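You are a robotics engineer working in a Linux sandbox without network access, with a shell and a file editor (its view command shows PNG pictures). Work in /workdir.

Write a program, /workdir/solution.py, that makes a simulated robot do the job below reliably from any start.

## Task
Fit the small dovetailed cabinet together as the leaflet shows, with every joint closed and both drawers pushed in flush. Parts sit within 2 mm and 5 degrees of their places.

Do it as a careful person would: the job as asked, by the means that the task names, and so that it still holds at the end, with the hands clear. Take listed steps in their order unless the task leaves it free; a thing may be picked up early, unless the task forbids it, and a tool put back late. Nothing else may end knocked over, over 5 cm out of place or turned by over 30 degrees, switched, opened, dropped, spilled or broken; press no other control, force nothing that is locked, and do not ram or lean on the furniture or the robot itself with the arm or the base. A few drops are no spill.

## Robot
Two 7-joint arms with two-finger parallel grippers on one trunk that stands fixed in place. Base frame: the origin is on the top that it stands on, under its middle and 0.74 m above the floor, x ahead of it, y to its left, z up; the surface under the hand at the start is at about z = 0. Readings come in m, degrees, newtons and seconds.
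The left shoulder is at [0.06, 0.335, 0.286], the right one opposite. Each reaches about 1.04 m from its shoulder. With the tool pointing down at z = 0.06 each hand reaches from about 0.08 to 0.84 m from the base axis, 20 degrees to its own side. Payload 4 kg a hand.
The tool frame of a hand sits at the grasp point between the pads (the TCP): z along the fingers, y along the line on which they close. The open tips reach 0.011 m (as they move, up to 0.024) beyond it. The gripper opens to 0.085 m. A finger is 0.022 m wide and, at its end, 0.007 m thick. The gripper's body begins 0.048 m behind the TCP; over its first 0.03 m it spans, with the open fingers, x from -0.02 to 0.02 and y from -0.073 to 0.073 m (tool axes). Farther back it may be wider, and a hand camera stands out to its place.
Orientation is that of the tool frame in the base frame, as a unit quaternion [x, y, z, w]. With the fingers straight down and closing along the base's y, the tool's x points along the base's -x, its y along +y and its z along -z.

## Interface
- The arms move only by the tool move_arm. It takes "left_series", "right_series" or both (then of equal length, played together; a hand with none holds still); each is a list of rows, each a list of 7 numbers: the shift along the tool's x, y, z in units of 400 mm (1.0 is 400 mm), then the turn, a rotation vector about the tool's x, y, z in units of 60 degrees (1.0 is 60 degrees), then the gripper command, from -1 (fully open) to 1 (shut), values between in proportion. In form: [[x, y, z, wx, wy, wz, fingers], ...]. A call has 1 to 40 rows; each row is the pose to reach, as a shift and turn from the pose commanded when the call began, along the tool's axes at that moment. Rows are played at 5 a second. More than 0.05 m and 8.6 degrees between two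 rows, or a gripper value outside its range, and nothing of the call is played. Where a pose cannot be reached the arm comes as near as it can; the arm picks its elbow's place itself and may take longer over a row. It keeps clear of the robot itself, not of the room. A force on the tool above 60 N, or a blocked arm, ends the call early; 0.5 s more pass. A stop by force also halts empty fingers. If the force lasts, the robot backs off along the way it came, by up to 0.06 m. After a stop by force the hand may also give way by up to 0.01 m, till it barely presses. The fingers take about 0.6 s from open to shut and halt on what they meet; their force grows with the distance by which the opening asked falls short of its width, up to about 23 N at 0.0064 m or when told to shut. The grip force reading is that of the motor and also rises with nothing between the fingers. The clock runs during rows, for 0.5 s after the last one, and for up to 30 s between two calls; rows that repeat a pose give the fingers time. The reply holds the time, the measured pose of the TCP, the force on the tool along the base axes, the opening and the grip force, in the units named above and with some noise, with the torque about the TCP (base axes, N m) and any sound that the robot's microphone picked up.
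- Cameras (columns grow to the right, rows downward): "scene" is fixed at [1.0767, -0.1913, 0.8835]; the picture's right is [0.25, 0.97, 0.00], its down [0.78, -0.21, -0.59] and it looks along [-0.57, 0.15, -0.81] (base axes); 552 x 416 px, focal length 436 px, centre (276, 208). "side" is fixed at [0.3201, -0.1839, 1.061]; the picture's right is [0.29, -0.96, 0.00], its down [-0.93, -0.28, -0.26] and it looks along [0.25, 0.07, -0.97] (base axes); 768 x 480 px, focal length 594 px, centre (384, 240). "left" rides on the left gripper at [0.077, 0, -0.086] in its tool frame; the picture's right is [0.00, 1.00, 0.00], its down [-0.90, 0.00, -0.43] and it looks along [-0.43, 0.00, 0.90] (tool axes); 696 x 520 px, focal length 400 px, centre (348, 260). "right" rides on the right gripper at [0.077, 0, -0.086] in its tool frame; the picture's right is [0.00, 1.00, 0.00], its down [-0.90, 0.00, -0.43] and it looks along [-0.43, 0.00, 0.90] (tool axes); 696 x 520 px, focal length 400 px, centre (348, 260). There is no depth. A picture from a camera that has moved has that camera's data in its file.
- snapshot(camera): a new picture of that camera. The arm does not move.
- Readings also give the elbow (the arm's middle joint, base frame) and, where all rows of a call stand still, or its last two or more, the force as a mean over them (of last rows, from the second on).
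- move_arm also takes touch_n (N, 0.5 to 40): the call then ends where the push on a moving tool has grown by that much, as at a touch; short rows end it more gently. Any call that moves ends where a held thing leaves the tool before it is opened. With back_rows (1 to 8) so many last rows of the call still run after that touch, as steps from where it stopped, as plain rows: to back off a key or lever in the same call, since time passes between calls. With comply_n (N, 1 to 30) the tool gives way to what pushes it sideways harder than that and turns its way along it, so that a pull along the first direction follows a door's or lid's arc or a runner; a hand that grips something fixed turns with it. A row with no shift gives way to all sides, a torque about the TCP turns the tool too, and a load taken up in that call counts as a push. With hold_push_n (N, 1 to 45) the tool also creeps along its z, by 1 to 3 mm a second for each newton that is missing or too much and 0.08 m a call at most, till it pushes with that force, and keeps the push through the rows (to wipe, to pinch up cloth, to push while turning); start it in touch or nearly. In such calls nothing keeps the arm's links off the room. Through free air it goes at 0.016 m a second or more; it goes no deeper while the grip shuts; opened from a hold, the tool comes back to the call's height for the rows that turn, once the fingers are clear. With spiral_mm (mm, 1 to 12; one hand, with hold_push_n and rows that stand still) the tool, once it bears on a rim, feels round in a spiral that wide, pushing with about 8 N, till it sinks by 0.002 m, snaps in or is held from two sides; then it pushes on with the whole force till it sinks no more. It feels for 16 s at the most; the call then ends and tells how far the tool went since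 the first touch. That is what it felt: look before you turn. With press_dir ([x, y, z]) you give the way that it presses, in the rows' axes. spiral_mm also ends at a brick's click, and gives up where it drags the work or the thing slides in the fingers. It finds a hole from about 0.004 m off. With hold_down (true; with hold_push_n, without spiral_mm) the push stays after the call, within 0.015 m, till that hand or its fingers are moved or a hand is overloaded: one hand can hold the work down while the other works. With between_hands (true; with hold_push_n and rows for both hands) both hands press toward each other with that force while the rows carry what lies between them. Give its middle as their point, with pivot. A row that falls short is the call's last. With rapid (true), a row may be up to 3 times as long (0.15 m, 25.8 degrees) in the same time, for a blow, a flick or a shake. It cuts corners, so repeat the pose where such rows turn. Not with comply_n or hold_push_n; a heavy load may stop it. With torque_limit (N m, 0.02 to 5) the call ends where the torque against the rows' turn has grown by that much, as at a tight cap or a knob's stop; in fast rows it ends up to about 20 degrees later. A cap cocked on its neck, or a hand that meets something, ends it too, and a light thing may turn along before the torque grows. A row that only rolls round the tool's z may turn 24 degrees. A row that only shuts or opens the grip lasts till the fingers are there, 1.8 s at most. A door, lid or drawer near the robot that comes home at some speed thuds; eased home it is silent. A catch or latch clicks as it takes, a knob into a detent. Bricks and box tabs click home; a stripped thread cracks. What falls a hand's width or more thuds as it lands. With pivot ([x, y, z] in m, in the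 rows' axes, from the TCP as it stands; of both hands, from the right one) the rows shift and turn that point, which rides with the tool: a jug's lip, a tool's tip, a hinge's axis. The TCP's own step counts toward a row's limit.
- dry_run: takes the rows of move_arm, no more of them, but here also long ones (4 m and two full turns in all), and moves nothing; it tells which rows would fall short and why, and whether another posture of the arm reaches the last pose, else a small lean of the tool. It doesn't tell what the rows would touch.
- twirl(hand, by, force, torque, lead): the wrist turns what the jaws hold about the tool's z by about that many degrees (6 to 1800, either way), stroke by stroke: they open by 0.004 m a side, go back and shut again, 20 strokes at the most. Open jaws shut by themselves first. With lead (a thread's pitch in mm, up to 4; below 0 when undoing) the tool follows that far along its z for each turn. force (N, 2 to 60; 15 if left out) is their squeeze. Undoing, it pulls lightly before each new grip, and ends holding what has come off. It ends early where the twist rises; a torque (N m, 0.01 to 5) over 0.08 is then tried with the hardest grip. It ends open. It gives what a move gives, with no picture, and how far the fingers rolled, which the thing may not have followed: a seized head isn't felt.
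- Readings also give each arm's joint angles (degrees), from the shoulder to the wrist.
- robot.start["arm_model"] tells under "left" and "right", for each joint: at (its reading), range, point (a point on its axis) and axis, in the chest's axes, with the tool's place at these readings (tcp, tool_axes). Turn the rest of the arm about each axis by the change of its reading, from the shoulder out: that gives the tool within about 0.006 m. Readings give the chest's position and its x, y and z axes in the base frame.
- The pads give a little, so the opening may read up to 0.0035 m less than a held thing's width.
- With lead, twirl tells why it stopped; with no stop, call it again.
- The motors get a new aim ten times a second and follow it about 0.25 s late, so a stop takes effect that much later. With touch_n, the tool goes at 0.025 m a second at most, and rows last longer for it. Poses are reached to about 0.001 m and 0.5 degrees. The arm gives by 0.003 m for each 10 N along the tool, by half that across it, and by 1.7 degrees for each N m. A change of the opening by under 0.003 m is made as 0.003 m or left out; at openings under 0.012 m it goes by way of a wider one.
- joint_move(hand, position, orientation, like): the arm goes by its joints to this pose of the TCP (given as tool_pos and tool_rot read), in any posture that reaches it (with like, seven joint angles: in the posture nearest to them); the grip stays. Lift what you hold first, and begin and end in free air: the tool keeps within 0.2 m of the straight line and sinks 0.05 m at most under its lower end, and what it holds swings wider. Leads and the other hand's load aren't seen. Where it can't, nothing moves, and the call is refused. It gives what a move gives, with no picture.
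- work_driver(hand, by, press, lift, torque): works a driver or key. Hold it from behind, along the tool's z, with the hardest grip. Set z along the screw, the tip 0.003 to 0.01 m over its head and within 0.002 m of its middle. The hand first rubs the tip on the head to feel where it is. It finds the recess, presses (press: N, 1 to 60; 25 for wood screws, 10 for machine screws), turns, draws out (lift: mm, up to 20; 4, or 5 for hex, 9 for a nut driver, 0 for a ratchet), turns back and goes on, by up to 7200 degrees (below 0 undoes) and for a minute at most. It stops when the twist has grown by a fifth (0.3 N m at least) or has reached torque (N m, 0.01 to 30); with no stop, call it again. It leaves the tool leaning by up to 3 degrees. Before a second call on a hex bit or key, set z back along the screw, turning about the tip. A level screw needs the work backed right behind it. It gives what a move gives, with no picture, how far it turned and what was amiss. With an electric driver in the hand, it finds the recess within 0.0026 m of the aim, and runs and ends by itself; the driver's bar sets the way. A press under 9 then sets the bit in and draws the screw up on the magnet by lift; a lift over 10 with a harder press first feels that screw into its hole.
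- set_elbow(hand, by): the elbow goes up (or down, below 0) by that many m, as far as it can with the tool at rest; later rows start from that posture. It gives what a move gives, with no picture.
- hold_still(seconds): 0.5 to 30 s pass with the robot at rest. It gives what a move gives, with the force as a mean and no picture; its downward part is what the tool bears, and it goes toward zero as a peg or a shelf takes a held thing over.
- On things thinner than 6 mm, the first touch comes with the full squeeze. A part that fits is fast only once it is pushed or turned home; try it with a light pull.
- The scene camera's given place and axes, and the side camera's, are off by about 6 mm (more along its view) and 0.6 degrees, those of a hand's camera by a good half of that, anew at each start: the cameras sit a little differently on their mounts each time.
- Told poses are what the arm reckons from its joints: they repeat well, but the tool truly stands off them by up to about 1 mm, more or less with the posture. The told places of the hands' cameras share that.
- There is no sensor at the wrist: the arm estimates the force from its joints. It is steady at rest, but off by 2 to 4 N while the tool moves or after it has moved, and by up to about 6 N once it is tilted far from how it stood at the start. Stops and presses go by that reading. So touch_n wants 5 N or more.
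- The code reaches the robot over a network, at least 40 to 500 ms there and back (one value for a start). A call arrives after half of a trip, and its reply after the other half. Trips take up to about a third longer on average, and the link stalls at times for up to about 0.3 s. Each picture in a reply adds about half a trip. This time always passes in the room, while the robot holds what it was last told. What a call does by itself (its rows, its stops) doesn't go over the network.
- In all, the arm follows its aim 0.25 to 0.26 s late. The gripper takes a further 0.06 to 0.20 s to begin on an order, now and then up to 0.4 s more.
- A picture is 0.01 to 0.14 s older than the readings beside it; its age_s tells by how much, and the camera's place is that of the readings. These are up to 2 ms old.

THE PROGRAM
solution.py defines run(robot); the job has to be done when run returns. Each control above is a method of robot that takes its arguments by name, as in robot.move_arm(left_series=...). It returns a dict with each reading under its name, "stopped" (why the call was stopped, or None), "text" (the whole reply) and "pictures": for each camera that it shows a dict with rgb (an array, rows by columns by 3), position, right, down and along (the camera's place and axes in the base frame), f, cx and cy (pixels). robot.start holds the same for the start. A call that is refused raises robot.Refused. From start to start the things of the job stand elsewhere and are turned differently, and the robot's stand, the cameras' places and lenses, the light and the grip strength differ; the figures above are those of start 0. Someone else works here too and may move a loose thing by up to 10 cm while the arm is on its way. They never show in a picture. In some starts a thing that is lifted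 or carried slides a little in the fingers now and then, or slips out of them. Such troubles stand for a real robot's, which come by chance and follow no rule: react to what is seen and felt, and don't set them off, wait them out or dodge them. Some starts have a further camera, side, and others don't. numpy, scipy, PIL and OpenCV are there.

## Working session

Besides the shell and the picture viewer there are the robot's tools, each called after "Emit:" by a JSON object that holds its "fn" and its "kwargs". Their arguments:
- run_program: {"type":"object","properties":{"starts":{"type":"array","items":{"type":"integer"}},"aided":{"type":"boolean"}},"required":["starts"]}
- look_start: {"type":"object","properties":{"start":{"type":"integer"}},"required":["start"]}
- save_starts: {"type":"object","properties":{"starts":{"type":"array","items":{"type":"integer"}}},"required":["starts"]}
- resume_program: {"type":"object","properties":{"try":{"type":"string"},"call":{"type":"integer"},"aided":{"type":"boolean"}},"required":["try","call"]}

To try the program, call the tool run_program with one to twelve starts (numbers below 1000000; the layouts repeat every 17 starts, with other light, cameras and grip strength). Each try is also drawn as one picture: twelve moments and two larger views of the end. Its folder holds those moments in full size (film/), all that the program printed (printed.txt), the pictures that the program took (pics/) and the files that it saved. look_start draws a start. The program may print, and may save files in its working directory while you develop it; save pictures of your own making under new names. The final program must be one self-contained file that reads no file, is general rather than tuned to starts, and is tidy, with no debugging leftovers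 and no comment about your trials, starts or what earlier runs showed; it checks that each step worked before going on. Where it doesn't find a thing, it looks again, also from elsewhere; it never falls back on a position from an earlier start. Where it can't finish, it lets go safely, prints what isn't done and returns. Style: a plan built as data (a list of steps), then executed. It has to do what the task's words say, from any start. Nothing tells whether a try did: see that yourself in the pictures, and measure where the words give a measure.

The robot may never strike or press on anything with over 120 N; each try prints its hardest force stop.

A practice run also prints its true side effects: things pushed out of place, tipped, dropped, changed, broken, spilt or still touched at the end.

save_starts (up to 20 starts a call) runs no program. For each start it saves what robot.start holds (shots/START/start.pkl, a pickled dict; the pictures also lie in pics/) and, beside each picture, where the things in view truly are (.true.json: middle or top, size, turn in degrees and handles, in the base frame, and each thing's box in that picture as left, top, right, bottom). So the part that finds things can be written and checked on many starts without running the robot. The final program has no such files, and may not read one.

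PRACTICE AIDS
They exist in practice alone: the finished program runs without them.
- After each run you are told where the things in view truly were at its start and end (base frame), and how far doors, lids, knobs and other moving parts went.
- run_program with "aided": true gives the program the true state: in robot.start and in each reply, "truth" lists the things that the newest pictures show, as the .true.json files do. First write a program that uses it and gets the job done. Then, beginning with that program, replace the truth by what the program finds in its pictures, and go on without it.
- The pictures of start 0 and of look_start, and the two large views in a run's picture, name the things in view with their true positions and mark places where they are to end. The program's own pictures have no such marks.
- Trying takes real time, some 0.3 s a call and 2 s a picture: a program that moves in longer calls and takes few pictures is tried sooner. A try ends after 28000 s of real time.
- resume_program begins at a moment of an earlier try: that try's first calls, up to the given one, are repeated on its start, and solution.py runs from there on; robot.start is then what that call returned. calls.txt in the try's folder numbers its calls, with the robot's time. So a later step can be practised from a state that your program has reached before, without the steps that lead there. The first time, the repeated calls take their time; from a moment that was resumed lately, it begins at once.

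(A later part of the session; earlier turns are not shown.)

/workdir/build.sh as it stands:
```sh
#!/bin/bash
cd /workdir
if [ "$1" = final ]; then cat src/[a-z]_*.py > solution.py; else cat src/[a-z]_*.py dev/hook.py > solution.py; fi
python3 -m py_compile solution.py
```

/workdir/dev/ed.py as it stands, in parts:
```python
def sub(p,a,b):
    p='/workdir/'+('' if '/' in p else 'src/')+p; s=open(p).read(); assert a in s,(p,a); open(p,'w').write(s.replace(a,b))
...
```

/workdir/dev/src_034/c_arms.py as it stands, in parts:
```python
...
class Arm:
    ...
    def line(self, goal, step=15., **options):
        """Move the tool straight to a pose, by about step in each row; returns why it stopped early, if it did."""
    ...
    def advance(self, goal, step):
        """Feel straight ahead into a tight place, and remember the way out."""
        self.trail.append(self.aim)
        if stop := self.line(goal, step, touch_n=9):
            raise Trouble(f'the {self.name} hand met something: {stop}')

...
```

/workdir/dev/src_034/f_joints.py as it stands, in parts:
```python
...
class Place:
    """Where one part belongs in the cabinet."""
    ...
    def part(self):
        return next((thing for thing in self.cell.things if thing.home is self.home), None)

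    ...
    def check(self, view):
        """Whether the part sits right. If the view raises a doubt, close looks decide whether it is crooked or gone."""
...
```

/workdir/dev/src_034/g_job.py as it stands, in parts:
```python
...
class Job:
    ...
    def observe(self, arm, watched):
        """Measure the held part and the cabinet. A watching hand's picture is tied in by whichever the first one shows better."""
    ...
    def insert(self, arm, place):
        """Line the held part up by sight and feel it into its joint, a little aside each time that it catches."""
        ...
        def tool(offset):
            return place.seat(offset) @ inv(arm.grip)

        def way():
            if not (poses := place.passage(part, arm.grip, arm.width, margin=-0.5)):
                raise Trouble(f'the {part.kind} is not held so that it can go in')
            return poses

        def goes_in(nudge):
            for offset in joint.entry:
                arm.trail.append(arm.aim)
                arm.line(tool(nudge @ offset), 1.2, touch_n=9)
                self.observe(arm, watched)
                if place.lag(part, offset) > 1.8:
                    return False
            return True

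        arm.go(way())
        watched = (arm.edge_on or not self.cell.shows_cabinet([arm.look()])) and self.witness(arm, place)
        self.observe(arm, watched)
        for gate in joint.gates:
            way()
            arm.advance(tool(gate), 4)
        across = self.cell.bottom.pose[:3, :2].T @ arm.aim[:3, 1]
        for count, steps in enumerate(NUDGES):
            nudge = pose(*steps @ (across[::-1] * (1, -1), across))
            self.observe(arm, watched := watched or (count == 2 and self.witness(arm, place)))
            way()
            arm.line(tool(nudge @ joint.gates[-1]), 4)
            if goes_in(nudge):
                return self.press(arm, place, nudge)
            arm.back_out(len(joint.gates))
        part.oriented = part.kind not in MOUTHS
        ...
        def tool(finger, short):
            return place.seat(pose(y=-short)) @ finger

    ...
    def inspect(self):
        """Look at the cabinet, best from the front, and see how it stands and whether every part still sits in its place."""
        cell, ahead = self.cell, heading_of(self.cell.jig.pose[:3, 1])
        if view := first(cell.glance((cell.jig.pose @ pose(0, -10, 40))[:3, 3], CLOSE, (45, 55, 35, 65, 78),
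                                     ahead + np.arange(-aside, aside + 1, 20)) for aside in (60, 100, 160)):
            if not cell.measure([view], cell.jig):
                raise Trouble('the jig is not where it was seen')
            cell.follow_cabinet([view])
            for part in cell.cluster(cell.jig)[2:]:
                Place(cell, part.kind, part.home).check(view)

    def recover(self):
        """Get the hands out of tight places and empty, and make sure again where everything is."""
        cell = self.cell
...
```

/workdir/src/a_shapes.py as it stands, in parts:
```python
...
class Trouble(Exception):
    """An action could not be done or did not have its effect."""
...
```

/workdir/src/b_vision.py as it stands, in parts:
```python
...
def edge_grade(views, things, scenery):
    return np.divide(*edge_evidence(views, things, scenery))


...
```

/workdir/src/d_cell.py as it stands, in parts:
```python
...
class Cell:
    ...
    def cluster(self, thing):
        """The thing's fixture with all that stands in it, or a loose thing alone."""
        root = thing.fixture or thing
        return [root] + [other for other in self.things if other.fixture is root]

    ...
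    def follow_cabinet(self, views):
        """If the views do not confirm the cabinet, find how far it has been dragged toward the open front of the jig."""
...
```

```bash
cd /workdir; cat src/d_cell.py
```

```text
# ------------------------------------------------------------------------------ the table

IN_JIG, JIG_PLAY = pose(z=14), ((-1.5, -45, 0, 0, 0, -9), (1.5, 1.7, 0, 0, 0, 9))
FIXTURES = {
    'jig': Pattern(Thing('jig', pose()), Thing('bottom', IN_JIG)),
    'wide rack': Pattern(Thing('wide rack', pose()), Thing('side', pose(55, 0, 35.8)),
                         Thing('side', pose(-55, 0, 35.8, ry=180)), Thing('divider', pose(z=28.7))),
    'long rack': Pattern(Thing('long rack', pose()), Thing('back panel', pose(z=27.7))),
}
LEAFLET = Pattern(Thing('leaflet', pose()))
WANTED = ['wide rack', 'long rack', 'top', 'drawer', 'drawer', 'handle']
ON_EACH_FACE = [pose(), pose(rx=90), pose(rx=-90), pose(ry=90), pose(ry=-90), pose(ry=180)]
RESTS = {
    'side': ON_EACH_FACE,
    'back panel': ON_EACH_FACE[:2],
    'divider': [pose(), pose(rx=90), pose(ry=90)],
    'top': ON_EACH_FACE,
    'drawer': [pose(), *ON_EACH_FACE[2:]],
    'handle': [pose(), pose(rx=90)],
}
# Ways up in which no part is put down, but in which one may end after a fall: on its knob, or on its back.
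TUMBLES = {
    'drawer': [pose(ry=lean) @ pose(rx=90) for lean in both(30)] + [pose(rx=90 + lean) for lean in (42.5, -42.5, 0)],
    'handle': [pose(rx=180)],
}
BACK_STOP = np.array([(x, 38, 15) for x in range(-36, 37, 4)])
CLOSE, STEEP = (240, 300, 380), (68, 56, 78, 44)
LOOKOUTS = [np.array((x, y, 0.)) for x in (280, 560, 60, 820) for y in (0, -280, 280)]


def resting(kind, ways_up=RESTS):
    """The poses in which a part can rest on the table, one for each way up."""
    return [pose(z=-carry(rest, SHAPES[kind].corners)[:, 2].min()) @ rest for rest in ways_up.get(kind, ())]


@functools.cache
def lying(kind):
    return [Pattern(Thing(kind, rest)) for rest in resting(kind) + resting(kind, TUMBLES)]


class Cell:
    """The robot and what it knows of the table."""

    def __init__(self, robot):
        self.robot, self.reading = robot, robot.start
        self.arms = [Arm(self, 'right'), Arm(self, 'left')]
        self.stand = np.vstack([MAST] + [arm.linkage.column for arm in self.arms])
        self.things, self.jig, self.bottom, self.overviews = [], None, None, []
        self.walls = [Thing('wall', pose(y=420)), Thing('wall', pose(y=-420, rz=180)), Thing('wall', pose(x=620, rz=-90))]
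        self.floor = 280.

    @property
    def creep(self):
        """How far the worse end of the bottom has moved to the front or the back of the jig."""
        return abs(carry(inv(self.jig.pose) @ self.bottom.pose, np.outer(both(70), X))[:, 1]).max()

    def obstacles(self, without=None):
        return [thing for thing in self.things + self.walls if thing is not without]

    def rest_of_robot(self, arm):
        return np.vstack([self.stand, arm.other.spheres])

    def of_kind(self, *kinds):
        return [thing for thing in self.things if thing.kind in kinds]

    def loose_parts_near(self, part):
        distances = {other: norm(other.centre - part.centre) for other in self.of_kind(*RESTS)
                     if other is not part and other.home is None and not other.fixture}
        return sorted((other for other in distances if distances[other] < 130), key=distances.get)

    def cluster(self, thing):
        """The thing's fixture with all that stands in it, or a loose thing alone."""
        root = thing.fixture or thing
        return [root] + [other for other in self.things if other.fixture is root]

    def in_sight(self, target, tool):
        """Whether the camera of a hand at this pose sees a point past other things and the robot's stand."""
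        eye = (tool @ CAMERA)[:3, 3]
        return (clearance(as_spheres(np.linspace(target, eye, 20)[1:]), [], self.stand) > 8
                and not any(thing.hides(target[None], eye)[0] for thing in self.things if not thing.surrounds(target)))

    def move_cabinet(self, at):
        """Think of the bottom as standing at this pose, with all that is fitted to it."""
        motion = at @ inv(self.bottom.pose)
        for part in self.cluster(self.jig)[1:]:
            part.pose = motion @ part.pose

    def groups(self, thing, play=0.5):
        """Level a thing's cluster. Returns its freedom as a whole and that of all its parts together, then that of each part."""
        root, *parts = members = self.cluster(thing)
        motion = root.levelled() @ inv(root.pose)
        for member in members:
            member.pose = motion @ member.pose
        spread = (2, 2, 2, 2, 2, 2) if root.rest is None else (4, 4, .5, .12, .12, 1.5 if parts else 5)
        wholes = [Group(members, frame(root.centre), spread)]
        if root is self.jig:
            self.move_cabinet(root.pose @ IN_JIG @ pose(*twist(inv(root.pose @ IN_JIG) @ self.bottom.pose).clip(*JIG_PLAY)))
            wholes.append(Group(parts, self.bottom.pose, (0.5, 1, .01, .01, .01, 0.5)))
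            parts = parts[1:]
            for part in parts:
                home, limits = self.bottom.pose @ part.home, np.array([1, 40 if part.kind == 'drawer' else 1.5, .3, .3, .3, 1.5])
                part.pose = home @ pose(*twist(inv(home) @ part.pose).clip(-limits, limits))
        return wholes, [Group([part], frame(part.centre), (play, play, .01, .01, .01, play)) for part in parts]

    def shows_cabinet(self, views):
        return edge_evidence(views, self.cluster(self.jig)[1:], self.things)[1] > 11

    def adjust(self, views, thing, play=0.5):
        """Fit a thing's cluster to the views, first roughly as a whole."""
        wholes, parts = self.groups(thing, play)
        fit(views, wholes, self.things, (9, 6, 4))
        fit(views, wholes + parts, self.things, (3, 2, 2, 2))

    def follow_cabinet(self, views):
        """If the views do not confirm the cabinet, find how far it has been dragged toward the open front of the jig."""
        parts, was, found = self.cluster(self.jig)[1:], self.bottom.pose, []
        if edge_grade(views, parts, self.things) > 0.6:
            return
        for shift, turn in itertools.product(range(0, 25, 6), (0, 5, -5)):
            self.move_cabinet(was @ pose(y=-shift, rz=turn))
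            fit(views, [Group(parts, self.bottom.pose, (1, 3, .01, .01, .01, 3))], self.things)
            found.append((edge_grade(views, parts, self.things) - 0.01 * gap(was, self.bottom.pose)[0], self.bottom.pose))
        self.move_cabinet(max(found, key=lambda entry: entry[0])[1])

    def align(self, view, landmarks):
        """Correct the place of a view so that it has some things where another camera has just seen them."""
        seen, others = [copy.copy(thing) for thing in landmarks], [thing for thing in self.things if thing not in landmarks]
        fit([view], [Group(seen, frame(seen[0].centre), (2, 2, 2, .2, .2, .3))], others, (7, 5, 3, 2, 2))
        view.told = landmarks[0].pose @ inv(seen[0].pose) @ view.told
        return view

    def measure(self, views, thing, least=0.5):
        """Fit a thing's cluster to the views if they confirm the thing; returns whether they do."""
        before = {member: member.pose for member in self.cluster(thing)}
        self.adjust(views, thing)
        grade = edge_grade(views, [thing], self.things)
        if grade < 0.75 and not thing.fixture:
            grade = tilt_to_fit(views, thing, grade, self.things)
        if grade < least:
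            for member in before:
                member.pose = before[member]
        thing.doubtful = grade < least
        return not thing.doubtful

    @staticmethod
    def engage(arm):
        """Make this the working arm: the other one is parked."""
        if not arm.other.held:
            arm.other.park()

    def glance(self, *choices):
        """A picture of a point by the empty hand that can best take it, or None."""
        costs = {arm: arm.viewpoint(*choices)[1] + 50 * arm.parked for arm in self.arms if not arm.held}
        for arm in sorted((arm for arm in costs if costs[arm] < np.inf), key=costs.get):
            with contextlib.suppress(Trouble):
                self.engage(arm)
                arm.fingers(FULL_OPENING)
                return arm.look_at(*choices)

    def close_looks(self, target):
        """Up to two close pictures of a point, from sides as far apart as can be managed."""
        if view := self.glance(target, CLOSE, STEEP):
            yield view
            if view := first(self.glance(target, CLOSE, STEEP, heading_of(view.pose[:3, 2]) + np.arange(apart, 361 - apart, 15))
                             for apart in (100, 70, 40)):
                yield view

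    def lookouts(self, near=None):
        """Pictures from high up of one place after the other, each by an arm that can get there."""
        for target in LOOKOUTS if near is None else [near, *sorted(LOOKOUTS, key=lambda place: norm(place - near))]:
            if clearance(as_spheres([target + 100 * Z]), self.walls) > 0:
                for arm in sorted(self.arms, key=lambda arm: arm.parked):
                    with contextlib.suppress(Trouble):
                        self.engage(arm)
                        yield arm.look_at(target, (560, 660, 460), (78, 62, 46))
                        break

    def add(self, things):
        for part in things[1:]:
            part.fixture = things[0]
        self.things += things

    def find_jig(self):
        """Find the jig, and tell its back from its front by the pale stop there."""
        for view in self.lookouts():
            self.overviews.append(view)
            if found := best_of(finds([FIXTURES['jig']], [view], [])):
                paleness = [view.share_of(MAPLE, carry(found[0].pose @ turn, BACK_STOP), found[1:]) for turn in HALF_TURNS[:2]]
                if 0 < 1.25 * min(paleness) < max(paleness):
                    for thing in found:
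                        thing.pose = thing.pose @ HALF_TURNS[np.argmax(paleness)]
                    self.add(found)
                    self.jig, self.bottom = found
                    self.bottom.home, self.walls = pose(), [Thing('wall', self.jig.pose @ pose(y=420))]
                    return
        raise Trouble('the jig with the bottom is not to be seen')

    def find_leaflet(self):
        """Find the leaflet behind the jig; it stands against whatever ends the table there."""
        views, found = self.overviews, None
        for view in self.lookouts((self.jig.pose @ pose(0, 290, 130))[:3, 3]):
            views.append(view)
            if found := best_of(finds([LEAFLET], views[-4:], [], spread=(20, 20, 4, .5, .5, 8)), least=0.35) or found:
                edge = found[0].shape.edge
                if all(sum(view.sees(carry(found[0].pose, edge[end * edge[:, 0] > 209]), []).sum() for view in views) > 5
                       for end in both(1)):
                    break
        if not found:
            raise Trouble('the leaflet is not to be seen')
        self.add(found)
        rear = carry(inv(self.jig.pose) @ found[0].pose, found[0].shape.corners)[:, 1].max()
        self.walls, self.floor = [Thing('wall', self.jig.pose @ pose(y=max(rear + 40, 420)))], 35.

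    def find_parts(self):
        """Find the racks and the loose parts. Once several pictures have failed, try other ways up and follow faint leads."""
        for count, view in enumerate(itertools.chain(self.overviews, self.lookouts())):
            for kind in (Counter(WANTED) - Counter(thing.kind for thing in self.things)).elements():
                patterns = [FIXTURES[kind]] if kind in FIXTURES else lying(kind)[:None if count > 4 else 1 + (kind == 'handle')]
                candidates = list(finds(patterns, [view], self.things))
                if count > 4 and not best_of(candidates) and (lead := best_of(candidates, least=0.35)):
                    views = list(self.close_looks(lead[0].centre))
                    candidates = views and finds(patterns, views, self.things)
                if found := best_of(candidates):
                    self.add(found)
            if not (missing := Counter(WANTED) - Counter(thing.kind for thing in self.things)):
                self.overviews.clear()
                return
        raise Trouble(f'not to be seen: {", ".join(missing)}')

    def locate(self, part):
        """Make sure where a part is: where it was last seen, near there, or anywhere on the table."""
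        def leads():
            yield part.centre
            for view in self.lookouts(part.centre * (1, 1, 0)):
                if found := best_of(finds(lying(part.kind), [view], self.obstacles(part)), least=0.4):
                    yield found[0].centre

        for lead in leads():
            views = []
            for view in self.close_looks(lead):
                views.append(view)
                if not part.lost and self.measure(views, part, least=0.6):
                    return
            if views and self.retrieve(part, views):
                return
        raise Trouble(f'the {part.kind} is not to be seen')

    def retrieve(self, part, views):
        """Look for a lost part where it was taken from, flat on the table and askew; returns whether it is in the views."""
        guess, others, patterns = part.pose, self.obstacles(part), lying(part.kind)
        if part.lost and part.origin:
            part.pose, part.rest, part.fixture = part.origin
            part.oriented = self.measure(views, part, least=0.72)
        if part.doubtful:
            part.lose()
            part.pose = guess
            candidates = list(finds(patterns, views, others))
            if not best_of(candidates, least=0.8):
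                candidates += askew_finds(patterns, views, others)
            if not (found := best_of(candidates, least=0.5)):
                return False
            part.pose, part.rest = found[0].pose, found[0].rest
        part.doubtful = part.lost = False
        self.check_neighbours(views)
        return True

    def check_neighbours(self, views):
        """Give up the places of the loose parts that should show in the views and do not."""
        for part in self.of_kind(*RESTS):
            confirmed, shown = edge_evidence(views, [part], self.things)
            if part.home is None and shown > 8 and confirmed < 0.4 * shown and not self.measure(views, part, least=0.4):
                part.lose()
                part.origin = None

    def orient(self, part):
        """Of the half turns in which a grooved part looks alike, take the one whose groove comes out where it should."""
        contrasts, mouths = {}, list(itertools.product(enumerate(HALF_TURNS), MOUTHS[part.kind]))
        for (index, turn), mouth in mouths:
            at = part.pose @ turn @ mouth.frame
            if index in contrasts or at[2, 2] < -0.35 or max(contrasts.values(), default=0) > 1:
                continue
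            rise = np.degrees(np.arcsin(at[2, 2].clip(-1, 1)))
            headings = range(0, 360, 30) if rise > 70 else heading_of(-at[:3, 2]) + np.array([0, 20, -20])
            if view := self.glance(at[:3, 3], (190, 240, 300), np.minimum(rise + np.array([38, 48, 28]), (80, 70, 60)), headings):
                if not self.measure([view], part):
                    raise Trouble(f'the {part.kind} is not where it was seen')
                for (other, turn), mouth in mouths:
                    if (contrast := mouth_contrast(view, part.pose @ turn @ mouth.frame, mouth, self.things)) is not None:
                        contrasts[other] = contrast
        if contrasts:
            turn = HALF_TURNS[max(range(len(HALF_TURNS)), key=lambda index: contrasts.get(index, 0.65))]
            part.pose, part.rest, part.oriented = part.pose @ turn, None if part.rest is None else part.rest @ turn, True

    def take_stock(self, *kinds):
        """Settle all doubts about where parts are, and about the way round of the loose ones of these kinds."""
        while part := first(part for part in sorted(self.of_kind(*RESTS), key=lambda part: not part.lost) if part.doubtful):
            self.locate(part)
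        for part in self.of_kind(*kinds):
            if not part.oriented:
                self.orient(part)
```

```bash
cd /workdir; cat src/f_joints.py; cat dev/ed.py; cat dev/hook.py
```

```text
# ---------------------------------------------------------------------------- the cabinet

Joint = namedtuple('Joint', 'way gates entry hosts covers approach twins')
Joint.__doc__ = """How a part goes in: its way, the offsets from home at which it is lined up by sight and those through
which it then goes by touch, the parts that take it and those that must not be in yet, how the fingers best point,
and the turns that leave it the same."""


def above(*heights):
    return [pose(z=height) for height in heights]


def nose_up(depth, height, tilt):
    """A drawer whose rear lower edge is so deep in its opening and so high over the floor."""
    return pose(0, depth - 18, height - 19.5, rx=tilt) @ pose(0, -30, 19.5)


JOINTS = {
    'side': Joint(-Z, above(28, 13), above(6, 0), 'bottom', ('handle', 'top', 'back panel'), -Z, HALF_TURNS[:1]),
    'back panel': Joint(-Z, above(58, 43), above(36.5, 31, 0), 'side', ('handle', 'top'), -Z, HALF_TURNS),
    'divider': Joint(-Z, above(50, 7), above(0), 'bottom', ('handle', 'top'), -Z, HALF_TURNS),
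    'top': Joint(-Z, above(28, 13), above(6, 0), 'side', ('handle',), -Z, HALF_TURNS[:1]),
    'handle': Joint(-Z, above(24, 10), above(4, 0), 'top', (), -Z, HALF_TURNS[:2]),
    'drawer': Joint(Y, [nose_up(-22, 55, 6), nose_up(-18, 6, 6), nose_up(-5, 1.8, 6)],
                    [nose_up(2.5, 1.8, 6), nose_up(2.5, -0.4, 6), nose_up(6, -0.3, 0), nose_up(25, 0.2, 0)],
                    'bottom', (), unit(0.5 * Y - Z), HALF_TURNS[:1]),
}
# Steps aside for a part that catches: in the plane of the pads, where its place is least sure, and across it.
NUDGES = 0.45 * np.array([(0, 0), (0, 0), (1, 0), (-1, 0), (0, 1), (0, -1), (2, 1), (-2, -1), (2, -1), (-2, 1),
                          (3.5, 0), (-3.5, 0), (0, 2), (0, -2), (5, 0), (-5, 0)])
KNOCKS = np.array([pose(0, y, z, *angle * axis) for y, z, angle, axis in
                   itertools.product(range(-12, 4, 3), range(0, 10, 3), range(-30, 31, 2), (X, Y, Z))])
KNOB = np.array([0, -30.8, -2])
# How far a drawer may stand out, how much deeper it looks from the front than it is, and how far the cabinet may creep.
FLUSH, FORESHORTENING, CREEP = 1.4, 0.4, 1.3


class Place:
    """Where one part belongs in the cabinet."""

    def __init__(self, cell, kind, home):
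        self.cell, self.kind, self.home, self.joint = cell, kind, home, JOINTS[kind]
        self.usual_grade = 0.6 if kind == 'drawer' else 0.85

    @property
    def part(self):
        return next((thing for thing in self.cell.things if thing.home is self.home), None)

    @property
    def filled(self):
        return bool(self.part and self.part.fixture)

    @property
    def proud(self):
        """How far its part stands out to the front."""
        return -(inv(self.seat()) @ self.part.pose)[1, 3]

    @property
    def spares(self):
        return [thing for thing in self.cell.of_kind(self.kind) if thing.home is None]

    @property
    def hindrances(self):
        """What has to be taken away first: other parts that have fallen on the jig, and fitted ones that bar an empty joint."""
        cell = self.cell
        fallen = [part for part in cell.of_kind(*RESTS) if part.home is None and cell.jig.surrounds(part.centre * (1, 1, 0))]
        covers = [part for kind in self.joint.covers for part in cell.of_kind(kind) if part.home is not None]
        return fallen if self.part else [part for part in fallen if part.kind != self.kind] + covers

    def seat(self, offset=np.eye(4)):
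        """The part's pose at an offset from its home, going by the parts that take it as they now stand."""
        bottom, drawn, found = self.cell.bottom, [], []
        for host in [part for part in self.cell.cluster(bottom) if part.kind == self.joint.hosts] or [bottom]:
            points = np.array([(host.home[0, 3], self.home[1, 3] + step, 0) for step in both(3)])
            drawn += list(points[:, :2] @ (1, 1j))
            found += list(carry(inv(bottom.pose) @ host.pose @ inv(host.home), points)[:, :2] @ (1, 1j))
        turn = np.angle(np.vdot(drawn - np.mean(drawn), found - np.mean(found)))
        shift = np.mean(found) - np.mean(drawn) * np.exp(1j * turn)
        return (bottom.pose @ pose(shift.real, shift.imag, rz=np.degrees(turn))
                @ frame(self.home[:3, 3]) @ offset @ frame((0, 0, 0), self.home[:3, :3]))

    def lag(self, part, offset=np.eye(4)):
        """How far the part's last corner is short of an offset from home, along its way."""
        corners = np.array(list(itertools.product(*zip(part.shape.low, part.shape.high))))
        short = (carry(self.seat(offset), corners) - carry(part.pose, corners)) @ self.cell.jig.pose[:3, :3] @ self.joint.way
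        return short.max()

    def trace(self, views):
        """Fit the part to the views wherever it is near here, if need be as knocked about a little; returns its grade."""
        cell, part = self.cell, self.part
        whole, *others = cell.groups(cell.jig)[0]
        groups = [whole._replace(things=whole.things + [part]), *others, Group([part], part.pose, (1, 2, 1, 1, 1, 1))]
        fit(views, groups, cell.things, (8, 6, 4, 3, 2, 2))
        was, (confirmed, shown) = part.pose, edge_evidence(views, [part], cell.things)
        if confirmed < 0.8 * self.usual_grade * shown:
            foot = frame((*part.centre[:2], part.underside), cell.bottom.pose[:3, :3])
            knocked = hunt(views, part, foot @ KNOCKS @ inv(foot) @ was, (1.5, 1.5, 1.5, 3, 3, 3), cell.things)
            if knocked * shown < confirmed + max(0.2 * shown, 2.5):
                part.pose = was
        return edge_grade(views, [part], cell.things)

    def sits(self, views, least):
        """Whether the part sits right, with at least this share of its usual grade; one that hardly shows is taken to."""
        cell, part, turn = self.cell, self.part, frame((0, 0, 0), self.home[:3, :3])
        part.fixture, hidden = None, edge_evidence(views, [part], cell.things)[1] < 3.5
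        confirmed = hidden or self.trace(views) > least * self.usual_grade
        home = self.seat() @ inv(turn)
        error = twist(inv(home) @ part.pose @ inv(turn))
        if hidden or (confirmed and (abs(error[:3]) * (1 - self.joint.way.clip(0, 1))).max() < 2 and abs(error[3:]).max() < 3.5):
            part.pose, part.fixture = home @ pose(*error * (1, 1, 0, 0, 0, 1)) @ turn, cell.jig
            cell.adjust(views, part, play=0.3)
        return self.filled

    def check(self, view):
        """Whether the part sits right. If the view raises a doubt, close looks decide whether it is crooked or gone."""
        cell, part = self.cell, self.part
        before = {thing: thing.pose for thing in cell.things}
        if not self.sits([view], least=0.6):
            for thing in before:
                thing.pose = before[thing]
            views = list(cell.close_looks(part.centre)) or [view]
            if not self.sits(views, least=0.4) and edge_grade(views, [part], cell.things) < 0.6 * self.usual_grade:
                part.lose()
        return self.filled

    def passage(self, part, grip, width, margin=1.5):
        """The tool's first, last and parting pose on the way in, if the hand and the part have room."""
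        cell, way = self.cell, np.array([self.seat(offset) for offset in self.joint.gates + self.joint.entry])
        tools, strangers = way @ inv(grip), [thing for thing in cell.obstacles(part) if thing not in cell.cluster(cell.jig)]
        if (clearance(placed(tools, hand_spheres(width)), cell.obstacles(part), cell.stand).min() > margin
                and room_to_let_go(cell, part, tools[-1], width, margin - 1)
                and clearance(placed(way, as_spheres(part.shape.edge[::4])), strangers).min() > 3):
            return [tools[0], tools[-1], tools[-1] @ pose(z=-HOVER)]

    def holds(self, part):
        """Grasps of the part as it lies with which it could go in, each with the turn under which it does."""
        result = []
        for grasp, twin in itertools.product(grasps(part), self.joint.twins):
            axes = self.home[:3, :3] @ (grasp.grip @ twin)[:3, :3].T
            if abs(axes[2, 1]) < 0.3 and axes[2, 2] < -0.4:
                lean = np.degrees(np.arccos(min(1, axes[:, 2] @ self.joint.approach)))
                blind = max(0, axes[:2, 0] @ self.joint.way[:2])
                result.append((grasp._replace(cost=grasp.cost + 0.6 * lean + 30 * blind), twin))
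        return sorted(result, key=lambda hold: hold[0].cost)

    def transfer(self, part, holds):
        """The best way for one hand to take the part straight to this place: a pickup and a turn, or None."""
        best, least = None, np.inf
        for grasp, twin in holds:
            if grasp.cost + 20 > least:
                break
            if opening_for(self.cell, part, grasp) and (way := self.passage(part, grasp.grip @ twin, grasp.width)):
                for pickup in pickups(self.cell, part, grasp):
                    cost = pickup.cost + pickup.arm.stance(way, pickup.posture)[1]
                    if cost < least:
                        best, least = (pickup._replace(cost=cost), twin), cost
        return best

    def detour(self, part):
        """A pickup and a pose on the table from which the part can then be taken straight to this place, or None."""
        cell = self.cell
        starts = distinct(pickup for grasp in grasps(part) for pickup in pickups(cell, part, grasp))
        for rest in resting(part.kind) if starts else ():
            with part.moved_to(rest):
                holds = [(grasp, twin) for grasp, twin in self.holds(part)[:300]
                         if self.passage(part, grasp.grip @ twin, grasp.width)]
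            for pickup in starts if holds else ():
                best, least = None, np.inf
                for cost, spot in landings(cell, pickup.arm, part, pickup.grasp, pickup.posture, [rest])[:16]:
                    with part.moved_to(spot):
                        onward = self.transfer(part, holds[:40])
                    if onward and cost + onward[0].cost < least:
                        best, least = (pickup, spot), cost + onward[0].cost
                if best:
                    return best

    def takeovers(self, part, offers):
        """For each offer (arm, grasp) that lets the other arm take the part over and bring it here: how, and with which turn."""
        with part.moved_to(self.seat()):
            holds = [grasp for grasp, twin in self.holds(part)
                     if twin is HALF_TURNS[0] and self.passage(part, grasp.grip, grasp.width)]
        holds = [(hold._replace(grip=hold.grip @ twin), twin) for hold in holds[:60] for twin in self.joint.twins]
        takers = np.array([sweep(hold, (0, 15, 35)) for hold, _ in holds])
        for giver, grasp in offers if holds else ():
            apart = np.flatnonzero(clearance(takers, [], sweep(grasp, (0, 15, 35))) > 5)
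            for hold, twin in (holds[index] for index in apart[:6]):
                if found := meeting(self.cell, giver, part, grasp, hold):
                    at, pickup = found
                    if pickup.arm.stance(self.passage(part, hold.grip @ twin, hold.width))[0] is not None:
                        yield giver, grasp, at, pickup, twin
                        break

    def relay(self, part):
        """A pickup after which the other hand can take the part over and bring it here, or None."""
        offers = ((pickup.arm, grasp) for grasp in grasps(part) for pickup in pickups(self.cell, part, grasp))
        for giver, grasp, *_ in self.takeovers(part, offers):
            return first(pickup for pickup in pickups(self.cell, part, grasp) if pickup.arm is giver)


def distinct(pickups, count=200):
    """The best of the first few pickups for each arm and each way in which the fingers point at the part."""
    best = {}
    for pickup in sorted(itertools.islice(pickups, count), key=lambda pickup: pickup.cost):
        best.setdefault((pickup.arm, *np.round(pickup.grasp.grip[2, :3], 1)), pickup)
    return list(best.values())
def sub(p,a,b):
    p='/workdir/'+('' if '/' in p else 'src/')+p; s=open(p).read(); assert a in s,(p,a); open(p,'w').write(s.replace(a,b))
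def cut(p,a,b,new):
    p='/workdir/'+('' if '/' in p else 'src/')+p; s=open(p).read(); i=s.index(a); j=s.index(b,i+1) if b else len(s); open(p,'w').write(s[:i]+new+s[j:])


# ======================= development hooks (not part of the final program)
import os, time, pickle, sys, traceback, builtins
np.set_printoptions(suppress=True, precision=2, linewidth=250)
DEV = dict(n=0, cell=None, views=[], log=open('log.txt', 'w'), said=[], truth=None, cpu=time.process_time())
def print(*a):
    builtins.print(*a, file=DEV['log'], flush=True)
    if a and isinstance(a[0], str) and a[0][:1].isalpha() and not a[0][:3].isupper():
        DEV['said'].append(' '.join(map(str, a))[:110])
        if sys.exc_info()[0] and not isinstance(sys.exc_info()[1], Trouble): builtins.print(traceback.format_exc(), file=DEV['log'], flush=True)
def _wrap(owner, name, after=None, before=None):
    f = getattr(owner, name)
    def g(*a, **k):
        if before: before(*a, **k)
        r = f(*a, **k)
        if after: after(r, *a, **k)
        return r
    g.__name__ = name
    setattr(owner, name, g)
    for i, step in enumerate(PLAN):
        if step.action is f: PLAN[i] = step._replace(action=g)
def _cpu():
    d = time.process_time() - DEV['cpu']; DEV['cpu'] += d
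    return 'CPU %.0f' % d if d > 4 else ''
_armcall = Arm.call
def _call(s, control, **a):
    _flush(s.cell); cpu = _cpu(); rd0 = s.cell.reading
    if DEV['n'] > 1500: raise RuntimeError('too many calls')
    try: return _armcall(s, control, **a)
    finally:
        rd = s.cell.reading; r = rd['stopped'] if rd is not rd0 else 'REFUSED'; DEV['n'] += rd is not rd0
        opts = {k: v for k, v in a.items() if k not in ('left_series', 'right_series', 'hand', 'position', 'orientation', 'like')}
        extra = [l for l in rd['text'].split('\n') if not l.startswith(('left', 'right', 'chest', 'clock', 'stopped', 'truth'))]
        print('  #%d' % DEV['n'], s.name[0], control[:5], opts or '', s.pose[:3, 3].round(1), ('q %s dq %.0f' % (s.posture.round(), abs(s.posture - a['like']).max())) if 'like' in a else 'F %s' % s.read('force'), 'w %.1f' % s.width, 't %.0f' % rd['clock'], ('STOP ' + r[:110]) if r else '', ('EXTRA ' + str(extra)[:200]) if extra and rd is not rd0 else '', cpu)
Arm.call = _call
def _look(v, s):
    DEV['n'] += 1; DEV['cell'] = s.cell; v.n = DEV['n']; DEV['last'] = v; v.arm = s.name
    v.before = [(t.kind, t.pose.copy(), t is s.held) for t in s.cell.things]
    print('  #%d' % DEV['n'], s.name[0], 'look', len(DEV['views']), _cpu())
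def _flush(cell):
    if (v := DEV.get('last')) is not None:
        DEV['last'] = None
        DEV['views'].append(dict(n=v.n, arm=v.arm, told=v.told, focal=v.focal, middle=v.middle, free=np.packbits(v.free), range=__import__('zlib').compress((v.range / 4).clip(0, 255).astype(np.uint8).tobytes(), 1), mount=v.lens.mount, table=v.lens.table_colour, before=v.before, after=[(t.kind, t.pose.copy(), t.home) for t in cell.things], truth=DEV['truth']))
        if len(DEV['views']) % 10 == 0: pickle.dump(DEV['views'], open('views.pkl', 'wb'))
_wrap(Arm, 'look', _look, lambda s: _flush(s.cell))
_wrap(Lens, 'learn', lambda r, l, v: len(l.sightings) < 5 and print('LENS', len(l.sightings), twist(l.mount)))
_wrap(Cell, 'find_parts', lambda r, c: print('FOUND', [(t.kind, t.centre.round().tolist(), round(twist(t.pose)[5])) for t in c.things if not t.fixture]))
def _pk(j, p, *a):
    T = p.part.pose @ inv(p.grasp.grip)
    print('PICK', p.part.kind, p.arm.name, 'cost %.0f w %.0f open %.0f lean %.0f' % (p.cost, p.grasp.width, p.opening, np.degrees(np.arccos(min(1, -T[2, 2])))), 'grip', p.grasp.grip[:3, 3].round(), 'at', p.part.centre.round(), '' if a else 'DETOUR')
_wrap(Job, 'pick', None, _pk)
_wrap(Job, 'hand_over', None, lambda *a: print('HANDOVER'))
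_wrap(Job, 'draw', None, lambda j, s: print('RAKE', s.arm.name, s.way[1][:3, 3], s.way[-1][:3, 3]))
_wrap(Job, 'put_down', None, lambda j, a, s: print('PUTDOWN', a.name, twist(s)))
_wrap(Job, 'attempt', None, lambda j, a, *g: print('=====', a.__name__, g[:1] if g and isinstance(g[0], str) else ''))
_wrap(Place, 'lag', lambda r, *a: print('     lag %.1f' % r))
_hunt = hunt
def hunt(views, thing, *a, **k):
    was = thing.pose; g = _hunt(views, thing, *a, **k); h = views[0].hand
    if k.get('count') not in (2, 3): print('     hunt %.2f' % g, twist(inv(h) @ thing.pose @ inv(was) @ h)[[0, 2, 4]])
    return g
def _obs(v, j, arm, watched):
    b = j.cell.of_kind('bottom')[0].pose; p = arm.held; v = DEV['last']
    rel = inv(b) @ p.pose
    if rel[2, 2] < 0: rel = rel @ pose(ry=180)
    if DEV['truth']:
        tr = DEV['truth']; tr = tr['things'] if isinstance(tr, dict) else tr
        bs = [t for t in tr if t['name'] == 'cabinet bottom']; ps = sorted((t for t in tr if p.kind in t['name']), key=lambda t: norm(1000 * np.array(t['centre']) - p.centre))
        if bs and ps: print('     TRUE    rel', carry(inv(pose(*1000 * np.array(bs[0]['centre']), rz=bs[0]['yaw'])), 1000 * np.array([ps[0]['centre']]))[0], 'tilt', ps[0].get('tilt'), 'yaw %.1f' % ((ps[0]['yaw'] - bs[0]['yaw'] + 90) % 180 - 90))
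    print('     observe rel', twist(rel), 'grip', twist(arm.grip)[:3], 'jig', twist(j.cell.jig.pose), 'grade %.2f %.2f' % (edge_grade([v], [p], j.cell.things), edge_grade([v], j.cell.cluster(j.cell.jig), j.cell.things)), 'W' if watched else '')
_wrap(Job, 'observe', _obs)
_wrap(Cell, 'measure', lambda r, c, views, t, **k: print('     measure', t.kind, twist(t.pose), 'grade %.2f' % edge_grade(views, [t], c.things), r))
_wrap(Cell, 'retrieve', lambda r, c, p, v: print('REFOUND', r, p.kind, twist(p.pose), p.rest is None))
_wrap(Cell, 'orient', lambda r, c, p: print('ORIENT', p.kind, twist(p.pose), p.oriented))
_wrap(Place, 'sits', lambda r, p, views, **k: p.part and print('SEATED', r, p.kind, twist(inv(p.seat()) @ p.part.pose), np.round(edge_evidence(views, [p.part], p.cell.things), 1)))
_wrap(Job, 'inspect', lambda r, j: print('INSPECT creep %.1f' % j.cell.creep))
_wrap(Job, 'witness', lambda r, *a: print('WITNESS', r))
try: DEV['start'] = int(os.getcwd().split('start')[-1].split('_')[0])
except Exception: DEV['start'] = 0
DEV['drops'] = [['side2', 'top1'], ['back panel1', 'handle1'], ['divider1', 'drawer1'], ['side1', 'drawer2']][DEV['start'] // 1000 % 4] if 500000 <= DEV['start'] < 600000 else []
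DEV['seen'] = Counter()
def _inject(j, arm, place):
    DEV['seen'][place.kind] += 1
    if place.kind + str(DEV['seen'][place.kind]) in DEV['drops']:
        rnd = np.random.default_rng(DEV['start'] + sum(DEV['seen'].values()))
        way = place.passage(arm.held, arm.grip, arm.width, margin=-0.5)
        off = np.r_[rnd.uniform(-35, 35, 2), rnd.uniform(25, 50)]
        arm.go([frame(off) @ way[0], way[0]])
        print('INJECT', place.kind, off)
        arm.fingers(arm.width + 15); arm.fingers(0)
_wrap(Job, 'insert', None, _inject)
def _let_fall(job, part, rest):
    cell, options = job.cell, []
    for g in grasps(part):
        T = rest @ inv(g.grip); lift = 3 - clearance(placed(T, hand_spheres(g.width + 15)), [])
        if abs(T[2, 1]) < .3 and g.width > 20: options.append((max(lift, 1), g))
    for lift, g in sorted(options, key=lambda o: o[0])[:150]:
        for pickup in pickups(cell, part, g):
            for spot, heading in itertools.product(free_spots(cell, part)[:24:2], range(0, 360, 30)):
                T = pose(*spot[:2], lift, rz=heading) @ rest @ inv(g.grip); way = [pose(z=70) @ T, T]
                if clearance(placed(T, hand_spheres(85)), cell.obstacles(part), cell.stand) > -8 and clearance(placed(pose(z=50) @ T, hand_spheres(85)) - (0, 0, 50, 0) * np.array(0), cell.obstacles(part), cell.stand) > 35 and pickup.arm.stance(way, pickup.posture)[0] is not None:
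                    arm = pickup.arm; job.pick(pickup); arm.go(way); arm.line(T, 4, touch_n=9)
                    arm.held = None; arm.trail = [way[0]]; arm.fingers(arm.width + 12); arm.back_out()
                    part.pose = pose(*spot[:2], rz=heading) @ rest; part.lose(); part.origin = None
                    print('TUMBLED by a fall', part.kind, lift); return True
def _tumble(r, job):
    if not 600000 <= DEV['start'] < 700000: return
    cell, k = job.cell, DEV['start'] // 1000 % 6
    chains = {'handle': [2], 'top': [[], [], [1], [], [5], []][k]}
    todo = [(cell.of_kind(kind)[0], chain) for kind, chain in chains.items()]
    todo += list(zip(cell.of_kind('drawer'), [([2, 5], []), ([9], []), ([2, 6], []), ([1, 4, 7], []), ([1], []), ([1, 4], [])][k]))
    for part, chain in todo:
        rests = resting(part.kind) + resting(part.kind, TUMBLES)
        for index in chain:
            try:
                cell.take_stock(part.kind)
                suited = [g for g in grasps(part) if abs((T := rests[index] @ inv(g.grip))[2, 1]) < .3 and T[2, 2] < -.45 and clearance(placed(T, hand_spheres(g.width + 12)), []) > .6]
                for pickup in itertools.islice((pickup for grasp in suited for pickup in pickups(cell, part, grasp)), 25):
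                    if landing := first(landings(cell, pickup.arm, part, pickup.grasp, pickup.posture, [rests[index]])):
                        job.pick(pickup); job.put_down(pickup.arm, landing[1]); print('TUMBLED', part.kind, index, twist(landing[1])); break
                else:
                    if not _let_fall(job, part, rests[index]): print('TUMBLE impossible', part.kind, index); break
            except Trouble as e:
                print('TUMBLE trouble', e); job.attempt(Job.recover); break
    for part, chain in todo:
        if chain:
            part.lose(); part.origin = None; part.pose = frame((*part.centre[:2] + np.random.default_rng(k).normal(0, 20, 2), 15))
    print('TUMBLE done'); DEV['said'].append('|')
    job.attempt(Job.recover)
_wrap(Job, 'find_parts', _tumble)
_run = run
def run(robot):
    t0 = time.time(); snap = robot.snapshot; print('CWD', os.getcwd())
    def snapshot(**k):
        r = snap(**k); DEV['truth'] = r.get('truth')
        return r
    try: robot.snapshot = snapshot
    except Exception: pass
    try: _run(robot)
    except Exception: print(traceback.format_exc()); DEV['said'][-1] = 'CRASH ' + traceback.format_exc()[-200:]
    _flush(DEV['cell'])
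    pickle.dump(DEV['views'], open('views.pkl', 'wb'))
    builtins.print('real %.0f cpu %.0f' % (time.time() - t0, time.process_time()), DEV['said'][-6:])
```

```bash
cd /workdir; cp -r src dev/src_037; python3 - <<'E'
import sys; sys.path.insert(0,'dev')
from ed import *
sub('g_job.py','''        def goes_in(nudge):
''','''        def reaches(gate):
            way()
            if stop := arm.line(tool(gate), 4, touch_n=9):
                self.observe(arm, watched)
            return not stop

        def goes_in(nudge):
''')
sub('g_job.py','''        for gate in joint.gates:
            way()
            arm.advance(tool(gate), 4)
''','''        for gate in joint.gates:
            arm.trail.append(arm.aim)
            if not any(reaches(gate) for _ in range(3)):
                raise Trouble(f'the {part.kind} meets something on its way in')
''')
sub('g_job.py','''            cell.follow_cabinet([view])
''','''            cell.follow_cabinet([view])
            if edge_grade([view], cell.cluster(cell.jig)[1:], cell.things) < 0.33:
                raise Trouble('the cabinet is not in the jig')
''')
E
grep -n "def edge_grade" -A12 src/b_vision.py; grep -n "def edge_evidence" -A22 src/b_vision.py; ./build.sh; (time python3 dev/f1.py 8 16) 2>&1 | tail -15
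```

```text
328:def edge_grade(views, things, scenery):
329-    return np.divide(*edge_evidence(views, things, scenery))
330-
331-
332-def hunt(views, thing, poses, spread, scenery, count=8, pivot=None):
333-    """Put the thing at the one of many poses that the views confirm best once it is fitted; returns that grade.
334-
335-    Of poses that look alike, the one nearest to where the thing was wins.
336-    """
337-    def remoteness(at):
338-        return 0.004 * norm(carry(at, landmarks) - was, axis=-1).mean(-1)
339-
340-    landmarks = np.array([thing.shape.low, thing.shape.high, thing.shape.low * (1, -1, 1)])
316:def edge_evidence(views, things, scenery):
317-    """How many of the things' edges the pictures confirm, and how many are in sight."""
318-    blockers, confirmed, shown = list(dict.fromkeys(things + scenery)), 0, 0.5
319-    for view, thing in itertools.product(views, things):
320-        if len(index := view.edges_in_sight(thing, blockers)):
321-            _, pixels, normals, weights = view.outline(thing, index)
322-            offsets, strength = view.nearest_edges(pixels, normals, 2)
323-            confirmed += weights @ (((strength - 3) / 6).clip(0, 1) * np.exp(-(offsets / 1.2) ** 2))
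324-            shown += weights.sum()
325-    return confirmed, shown
326-
327-
328-def edge_grade(views, things, scenery):
329-    return np.divide(*edge_evidence(views, things, scenery))
330-
331-
332-def hunt(views, thing, poses, spread, scenery, count=8, pivot=None):
333-    """Put the thing at the one of many poses that the views confirm best once it is fitted; returns that grade.
334-
335-    Of poses that look alike, the one nearest to where the thing was wins.
336-    """
337-    def remoteness(at):
338-        return 0.004 * norm(carry(at, landmarks) - was, axis=-1).mean(-1)
8 side:r31 W side:r39 W back:l27 W divi:l25 W RAKE:r67 [801. -66.  23.] top:r62 NOWIT hand:r46 W draw:r53 W draw:r81 W 241 53s []
16 side:r31 W side:r41 W back:l35 W divi:r28 W top:r50 NOWIT hand:r77 PUT hand:r98 W draw:l69 W draw:l66 W 251 24s []

real	1m18.356s
user	1m17.954s
sys	0m0.064s
```

```bash
cd /workdir; python3 - <<'E'
import sys; sys.path.insert(0,'dev')
from ed import *
sub('g_job.py','''            if edge_grade([view], cell.cluster(cell.jig)[1:], cell.things) < 0.33:
                raise Trouble('the cabinet is not in the jig')
            for part in cell.cluster(cell.jig)[2:]:
                Place(cell, part.kind, part.home).check(view)
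''','''            for part in cell.cluster(cell.jig)[2:]:
                Place(cell, part.kind, part.home).check(view)
            if edge_grade([view], cell.cluster(cell.jig)[1:], cell.things) < 0.33:
                raise Trouble('the cabinet is not in the jig')
''')
E
ls -t dev | head -8; cat dev/n7.py; cat dev/n1.py; ls runs | tail; df -h /workdir | tail -1
```

```text
src_037
n7.py
hook.py
n6.py
n5.py
n4.py
n3.py
n2.py
exec(open('/workdir/dev/off.py').read())
import re
for path in sorted(sum((glob.glob('/workdir/runs/'+g) for g in sys.argv[1:]),[])):
    if not os.path.exists(path+'/views.pkl'): continue
    R=Run(path); last=None; o=[]; idx=[]
    for l in open(path+'/log.txt'):
        if m:=re.match(r'  #\d+ . look (\d+)',l): last=int(m[1])
        if l.startswith('     measure jig') and last<len(R.d): idx.append(last)
    for i in idx:
        v,th=R.view(i); cab=[t for t,d in zip(th,R.d[i]['after']) if d[2] is not None]
        c,s=edge_evidence([v],cab,th); o.append('%d:%.2f/%.0f'%(len(cab),c/s,s))
    print(path[14:],*o,flush=True)
exec(open('/workdir/dev/off.py').read())
import json
D='/workdir/runs/034_start198/pics/'
LENS={}
def raw(name,D=D,width=85):
    arm=name.split('_')[1]
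    j=json.load(open(D+name+'.json')); j['rgb']=cv2.imread(D+name+'.png')[:,:,::-1]
    axes=rigid(np.array([j[n] for n in('right','down','along')]).T); tp=(frame(1000*np.array(j['position']),axes)@inv(CAMERA))[:3,3]
    new=(D,arm) not in LENS; L=LENS.setdefault((D,arm),Lens()); v=View(j,tp,L)
    if width==85: L.learn(v)
    v.mask(placed(v.hand,hand_spheres(width)),carry(v.hand,slit(width)),MAST)
    return v
def scene():
    J=pose(294.5,70,0,rz=-90); B=J@IN_JIG
    th=[Thing('jig',J),Thing('bottom',B)]+[Thing(s.arguments[0],B@s.arguments[1]) for s in PLAN if s.action is Job.fit and s.arguments[0]!='drawer']
    th+=[Thing('wide rack',J@pose(-230,-80)),Thing('long rack',J@pose(-230,72)),Thing('leaflet',pose(630,160,0,rz=-89)),Thing('drawer',pose(123,8,19.5,rz=-26),pose(z=19.5))]
    return th
if __name__=='__main__':
    names=sorted(os.path.basename(f)[:-4] for f in glob.glob(D+'*.png'))
    for arm in('left','right'):
        for n in [n for n in names if n.endswith(arm)][:2]: v=raw(n); v.likeness
    th=scene()
    for pair in (('257_left','262_left'),('266_left',),('269_left',),('294_right','298_right'),('320_right','324_right')):
        vs=[raw(n) for n in pair]; t=time.time()
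        for tag,c in (('level',list(finds(lying('drawer'),vs,th))),('askew',list(askew_finds(lying('drawer'),vs,th)) if len(vs)>1 else [])):
            for f in sorted(c,key=lambda f:-f.support)[:2]:
                p=f.things[0]; print(pair,tag,'%.1f %.2f'%(f.support,f.grade),p.centre.round(),'up',p.pose[2,:3],'under %.1f'%p.underside,'%.0fs'%(time.time()-t))
037_start614002
037_start615003
037_start616004
037_start617005
037_start618006
037_start619007
037_start620008
037_start621009
037_start622010
037_start623011
/dev/vda        252G   12G   70G  15% /
```

```bash
cd /workdir; ./build.sh; (timeout 500 python3 dev/n7.py '037_*' '036_*' '033_*' '032_*' 2>&1 | cut -c1-200)
```

```text
032_start163 5:0.88/71 5:0.83/42 6:0.84/75 8:0.77/85 9:0.75/90 9:0.76/90
032_start169 5:0.86/71 6:0.86/73 9:0.80/89 9:0.79/88
033_start174 5:0.86/71 8:0.82/84 8:0.81/86 8:0.83/84 9:0.80/93
033_start175 5:0.87/76 9:0.78/95 9:0.82/101
033_start176 1:0.86/30 5:0.91/74 5:0.88/72 9:0.83/93
033_start177 5:0.88/72 9:0.83/89 9:0.85/89
033_start178 5:0.84/74 9:0.83/96 9:0.83/94
033_start179 5:0.90/73 9:0.85/92 9:0.86/90
033_start180 5:0.85/74 5:0.86/75 9:0.83/91 9:0.82/94
033_start181 5:0.89/75 9:0.82/99 9:0.85/91
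033_start182 4:0.87/66 5:0.88/76 9:0.80/94
033_start183 1:0.78/28 4:0.89/73 5:0.86/73 8:0.86/88 8:0.85/88 9:0.83/90
033_start184 5:0.89/72 9:0.82/95 9:0.80/93
033_start186 5:0.85/72 6:0.86/74 7:0.87/80 7:0.86/82 9:0.84/91
036_start600000 1:0.91/33 5:0.86/71 9:0.82/94 9:0.77/96
036_start601001 1:0.90/34 1:0.90/34 5:0.88/76 7:0.87/81 8:0.85/89 8:0.85/88 9:0.83/96 9:0.82/92
036_start602002 1:0.87/32 5:0.87/75 9:0.84/89
036_start603003 1:0.89/33 5:0.85/74 9:0.80/96
036_start604004 1:0.87/34 1:0.85/28 1:0.87/33 5:0.91/74 5:0.88/44 7:0.85/79 9:0.82/94
036_start605005 1:0.86/35 1:0.91/34 5:0.89/72 5:0.92/74 9:0.85/92 9:0.85/93
036_start606006 1:0.84/33 5:0.86/74 9:0.81/95
036_start607007 1:0.84/34 1:0.84/34 5:0.83/78 5:0.82/77 5:0.83/69 9:0.80/95 9:0.79/95
036_start608008
036_start609009 1:0.89/34 5:0.89/74
036_start610010 1:0.81/34
036_start611011 1:0.88/34 5:0.89/73 9:0.84/98
037_start612000 1:0.91/33 5:0.89/78 5:0.88/74 9:0.82/98
037_start613001 1:0.86/34 5:0.85/74 9:0.83/94
037_start614002 1:0.87/34 1:0.87/34 5:0.81/72 9:0.81/97 9:0.81/97
037_start615003 1:0.88/35 1:0.88/36 5:0.85/75 5:0.87/76 5:0.86/76 8:0.83/88 9:0.83/92 9:0.84/94
037_start616004 1:0.87/33 5:0.89/71 8:0.86/90 9:0.83/91 9:0.85/93
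037_start617005 1:0.89/34 1:0.90/33 5:0.89/73 7:0.86/80 7:0.86/78 9:0.83/93
037_start618006 1:0.89/34 5:0.91/77 9:0.83/92 9:0.85/94
037_start619007 1:0.85/34 1:0.20/33 1:0.26/34 1:0.22/34 1:0.23/34 1:0.21/33 1:0.25/34 1:0.24/34 1:0.23/34
037_start620008 1:0.87/34 5:0.82/75
037_start621009 1:0.90/34 5:0.89/70 9:0.83/93 9:0.85/92
037_start622010 1:0.91/33 5:0.87/73 8:0.84/83 8:0.83/82 9:0.81/89 9:0.85/89
037_start623011 1:0.87/34 1:0.84/32 3:0.89/77 5:0.85/78 9:0.79/96
```

```bash
cd /workdir; ./build.sh final; wc -l solution.py; awk 'length>130{print FILENAME": "FNR}' solution.py; grep -n "print(\|open(\|pickle\|DEV\|truth\|import " solution.py; grep -n "#" solution.py | cut -c1-170; python3 -m pyflakes solution.py 2>&1 | head; md5sum solution.py; cp solution.py dev/final_038.py; cp -r src dev/src_038; free -m; nproc
```

```text
2302 solution.py
6:import contextlib
7:import copy
8:import functools
9:import itertools
10:from collections import Counter, namedtuple
12:import cv2
13:import numpy as np
14:from numpy.linalg import inv, norm
15:from scipy.sparse.csgraph import dijkstra
16:from scipy.spatial import cKDTree
17:from scipy.spatial.transform import Rotation
2245:            print(f'Trouble: {trouble}.')
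2300:        print(f'Not done: {"; ".join(step.name for step in PLAN[index:])}.')
2302:        print('The cabinet is together.')
38:# ---------------------------------------------------------------------------------- poses
93:# --------------------------------------------------------------------------------- shapes
378:# --------------------------------------------------------------------------------- vision
382:# Upward faces against the table: mean and spread of log(red / green), log(blue / green) and log(green).
392:# How far those of a pale face may be off where it is too bright for the camera's red.
812:# ----------------------------------------------------------------------------------- arms
1215:# ------------------------------------------------------------------------------ the table
1235:# Ways up in which no part is put down, but in which one may end after a fall: on its knob, or on its back.
1517:# --------------------------------------------------------------------------------- grasps
1685:# ---------------------------------------------------------------------------- the cabinet
1712:# Steps aside for a part that catches: in the plane of the pads, where its place is least sure, and across it.
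1718:# How far a drawer may stand out, how much deeper it looks from the front than it is, and how far the cabinet may creep.
1892:# -------------------------------------------------------------------------------- the job
python3.13: No module named pyflakes
738a5f98df9fece569f2e8d6e14f9161  solution.py
               total        used        free      shared  buff/cache   available
Mem:            3984         389        3052          13         798        3595
Swap:              0           0           0
2
```

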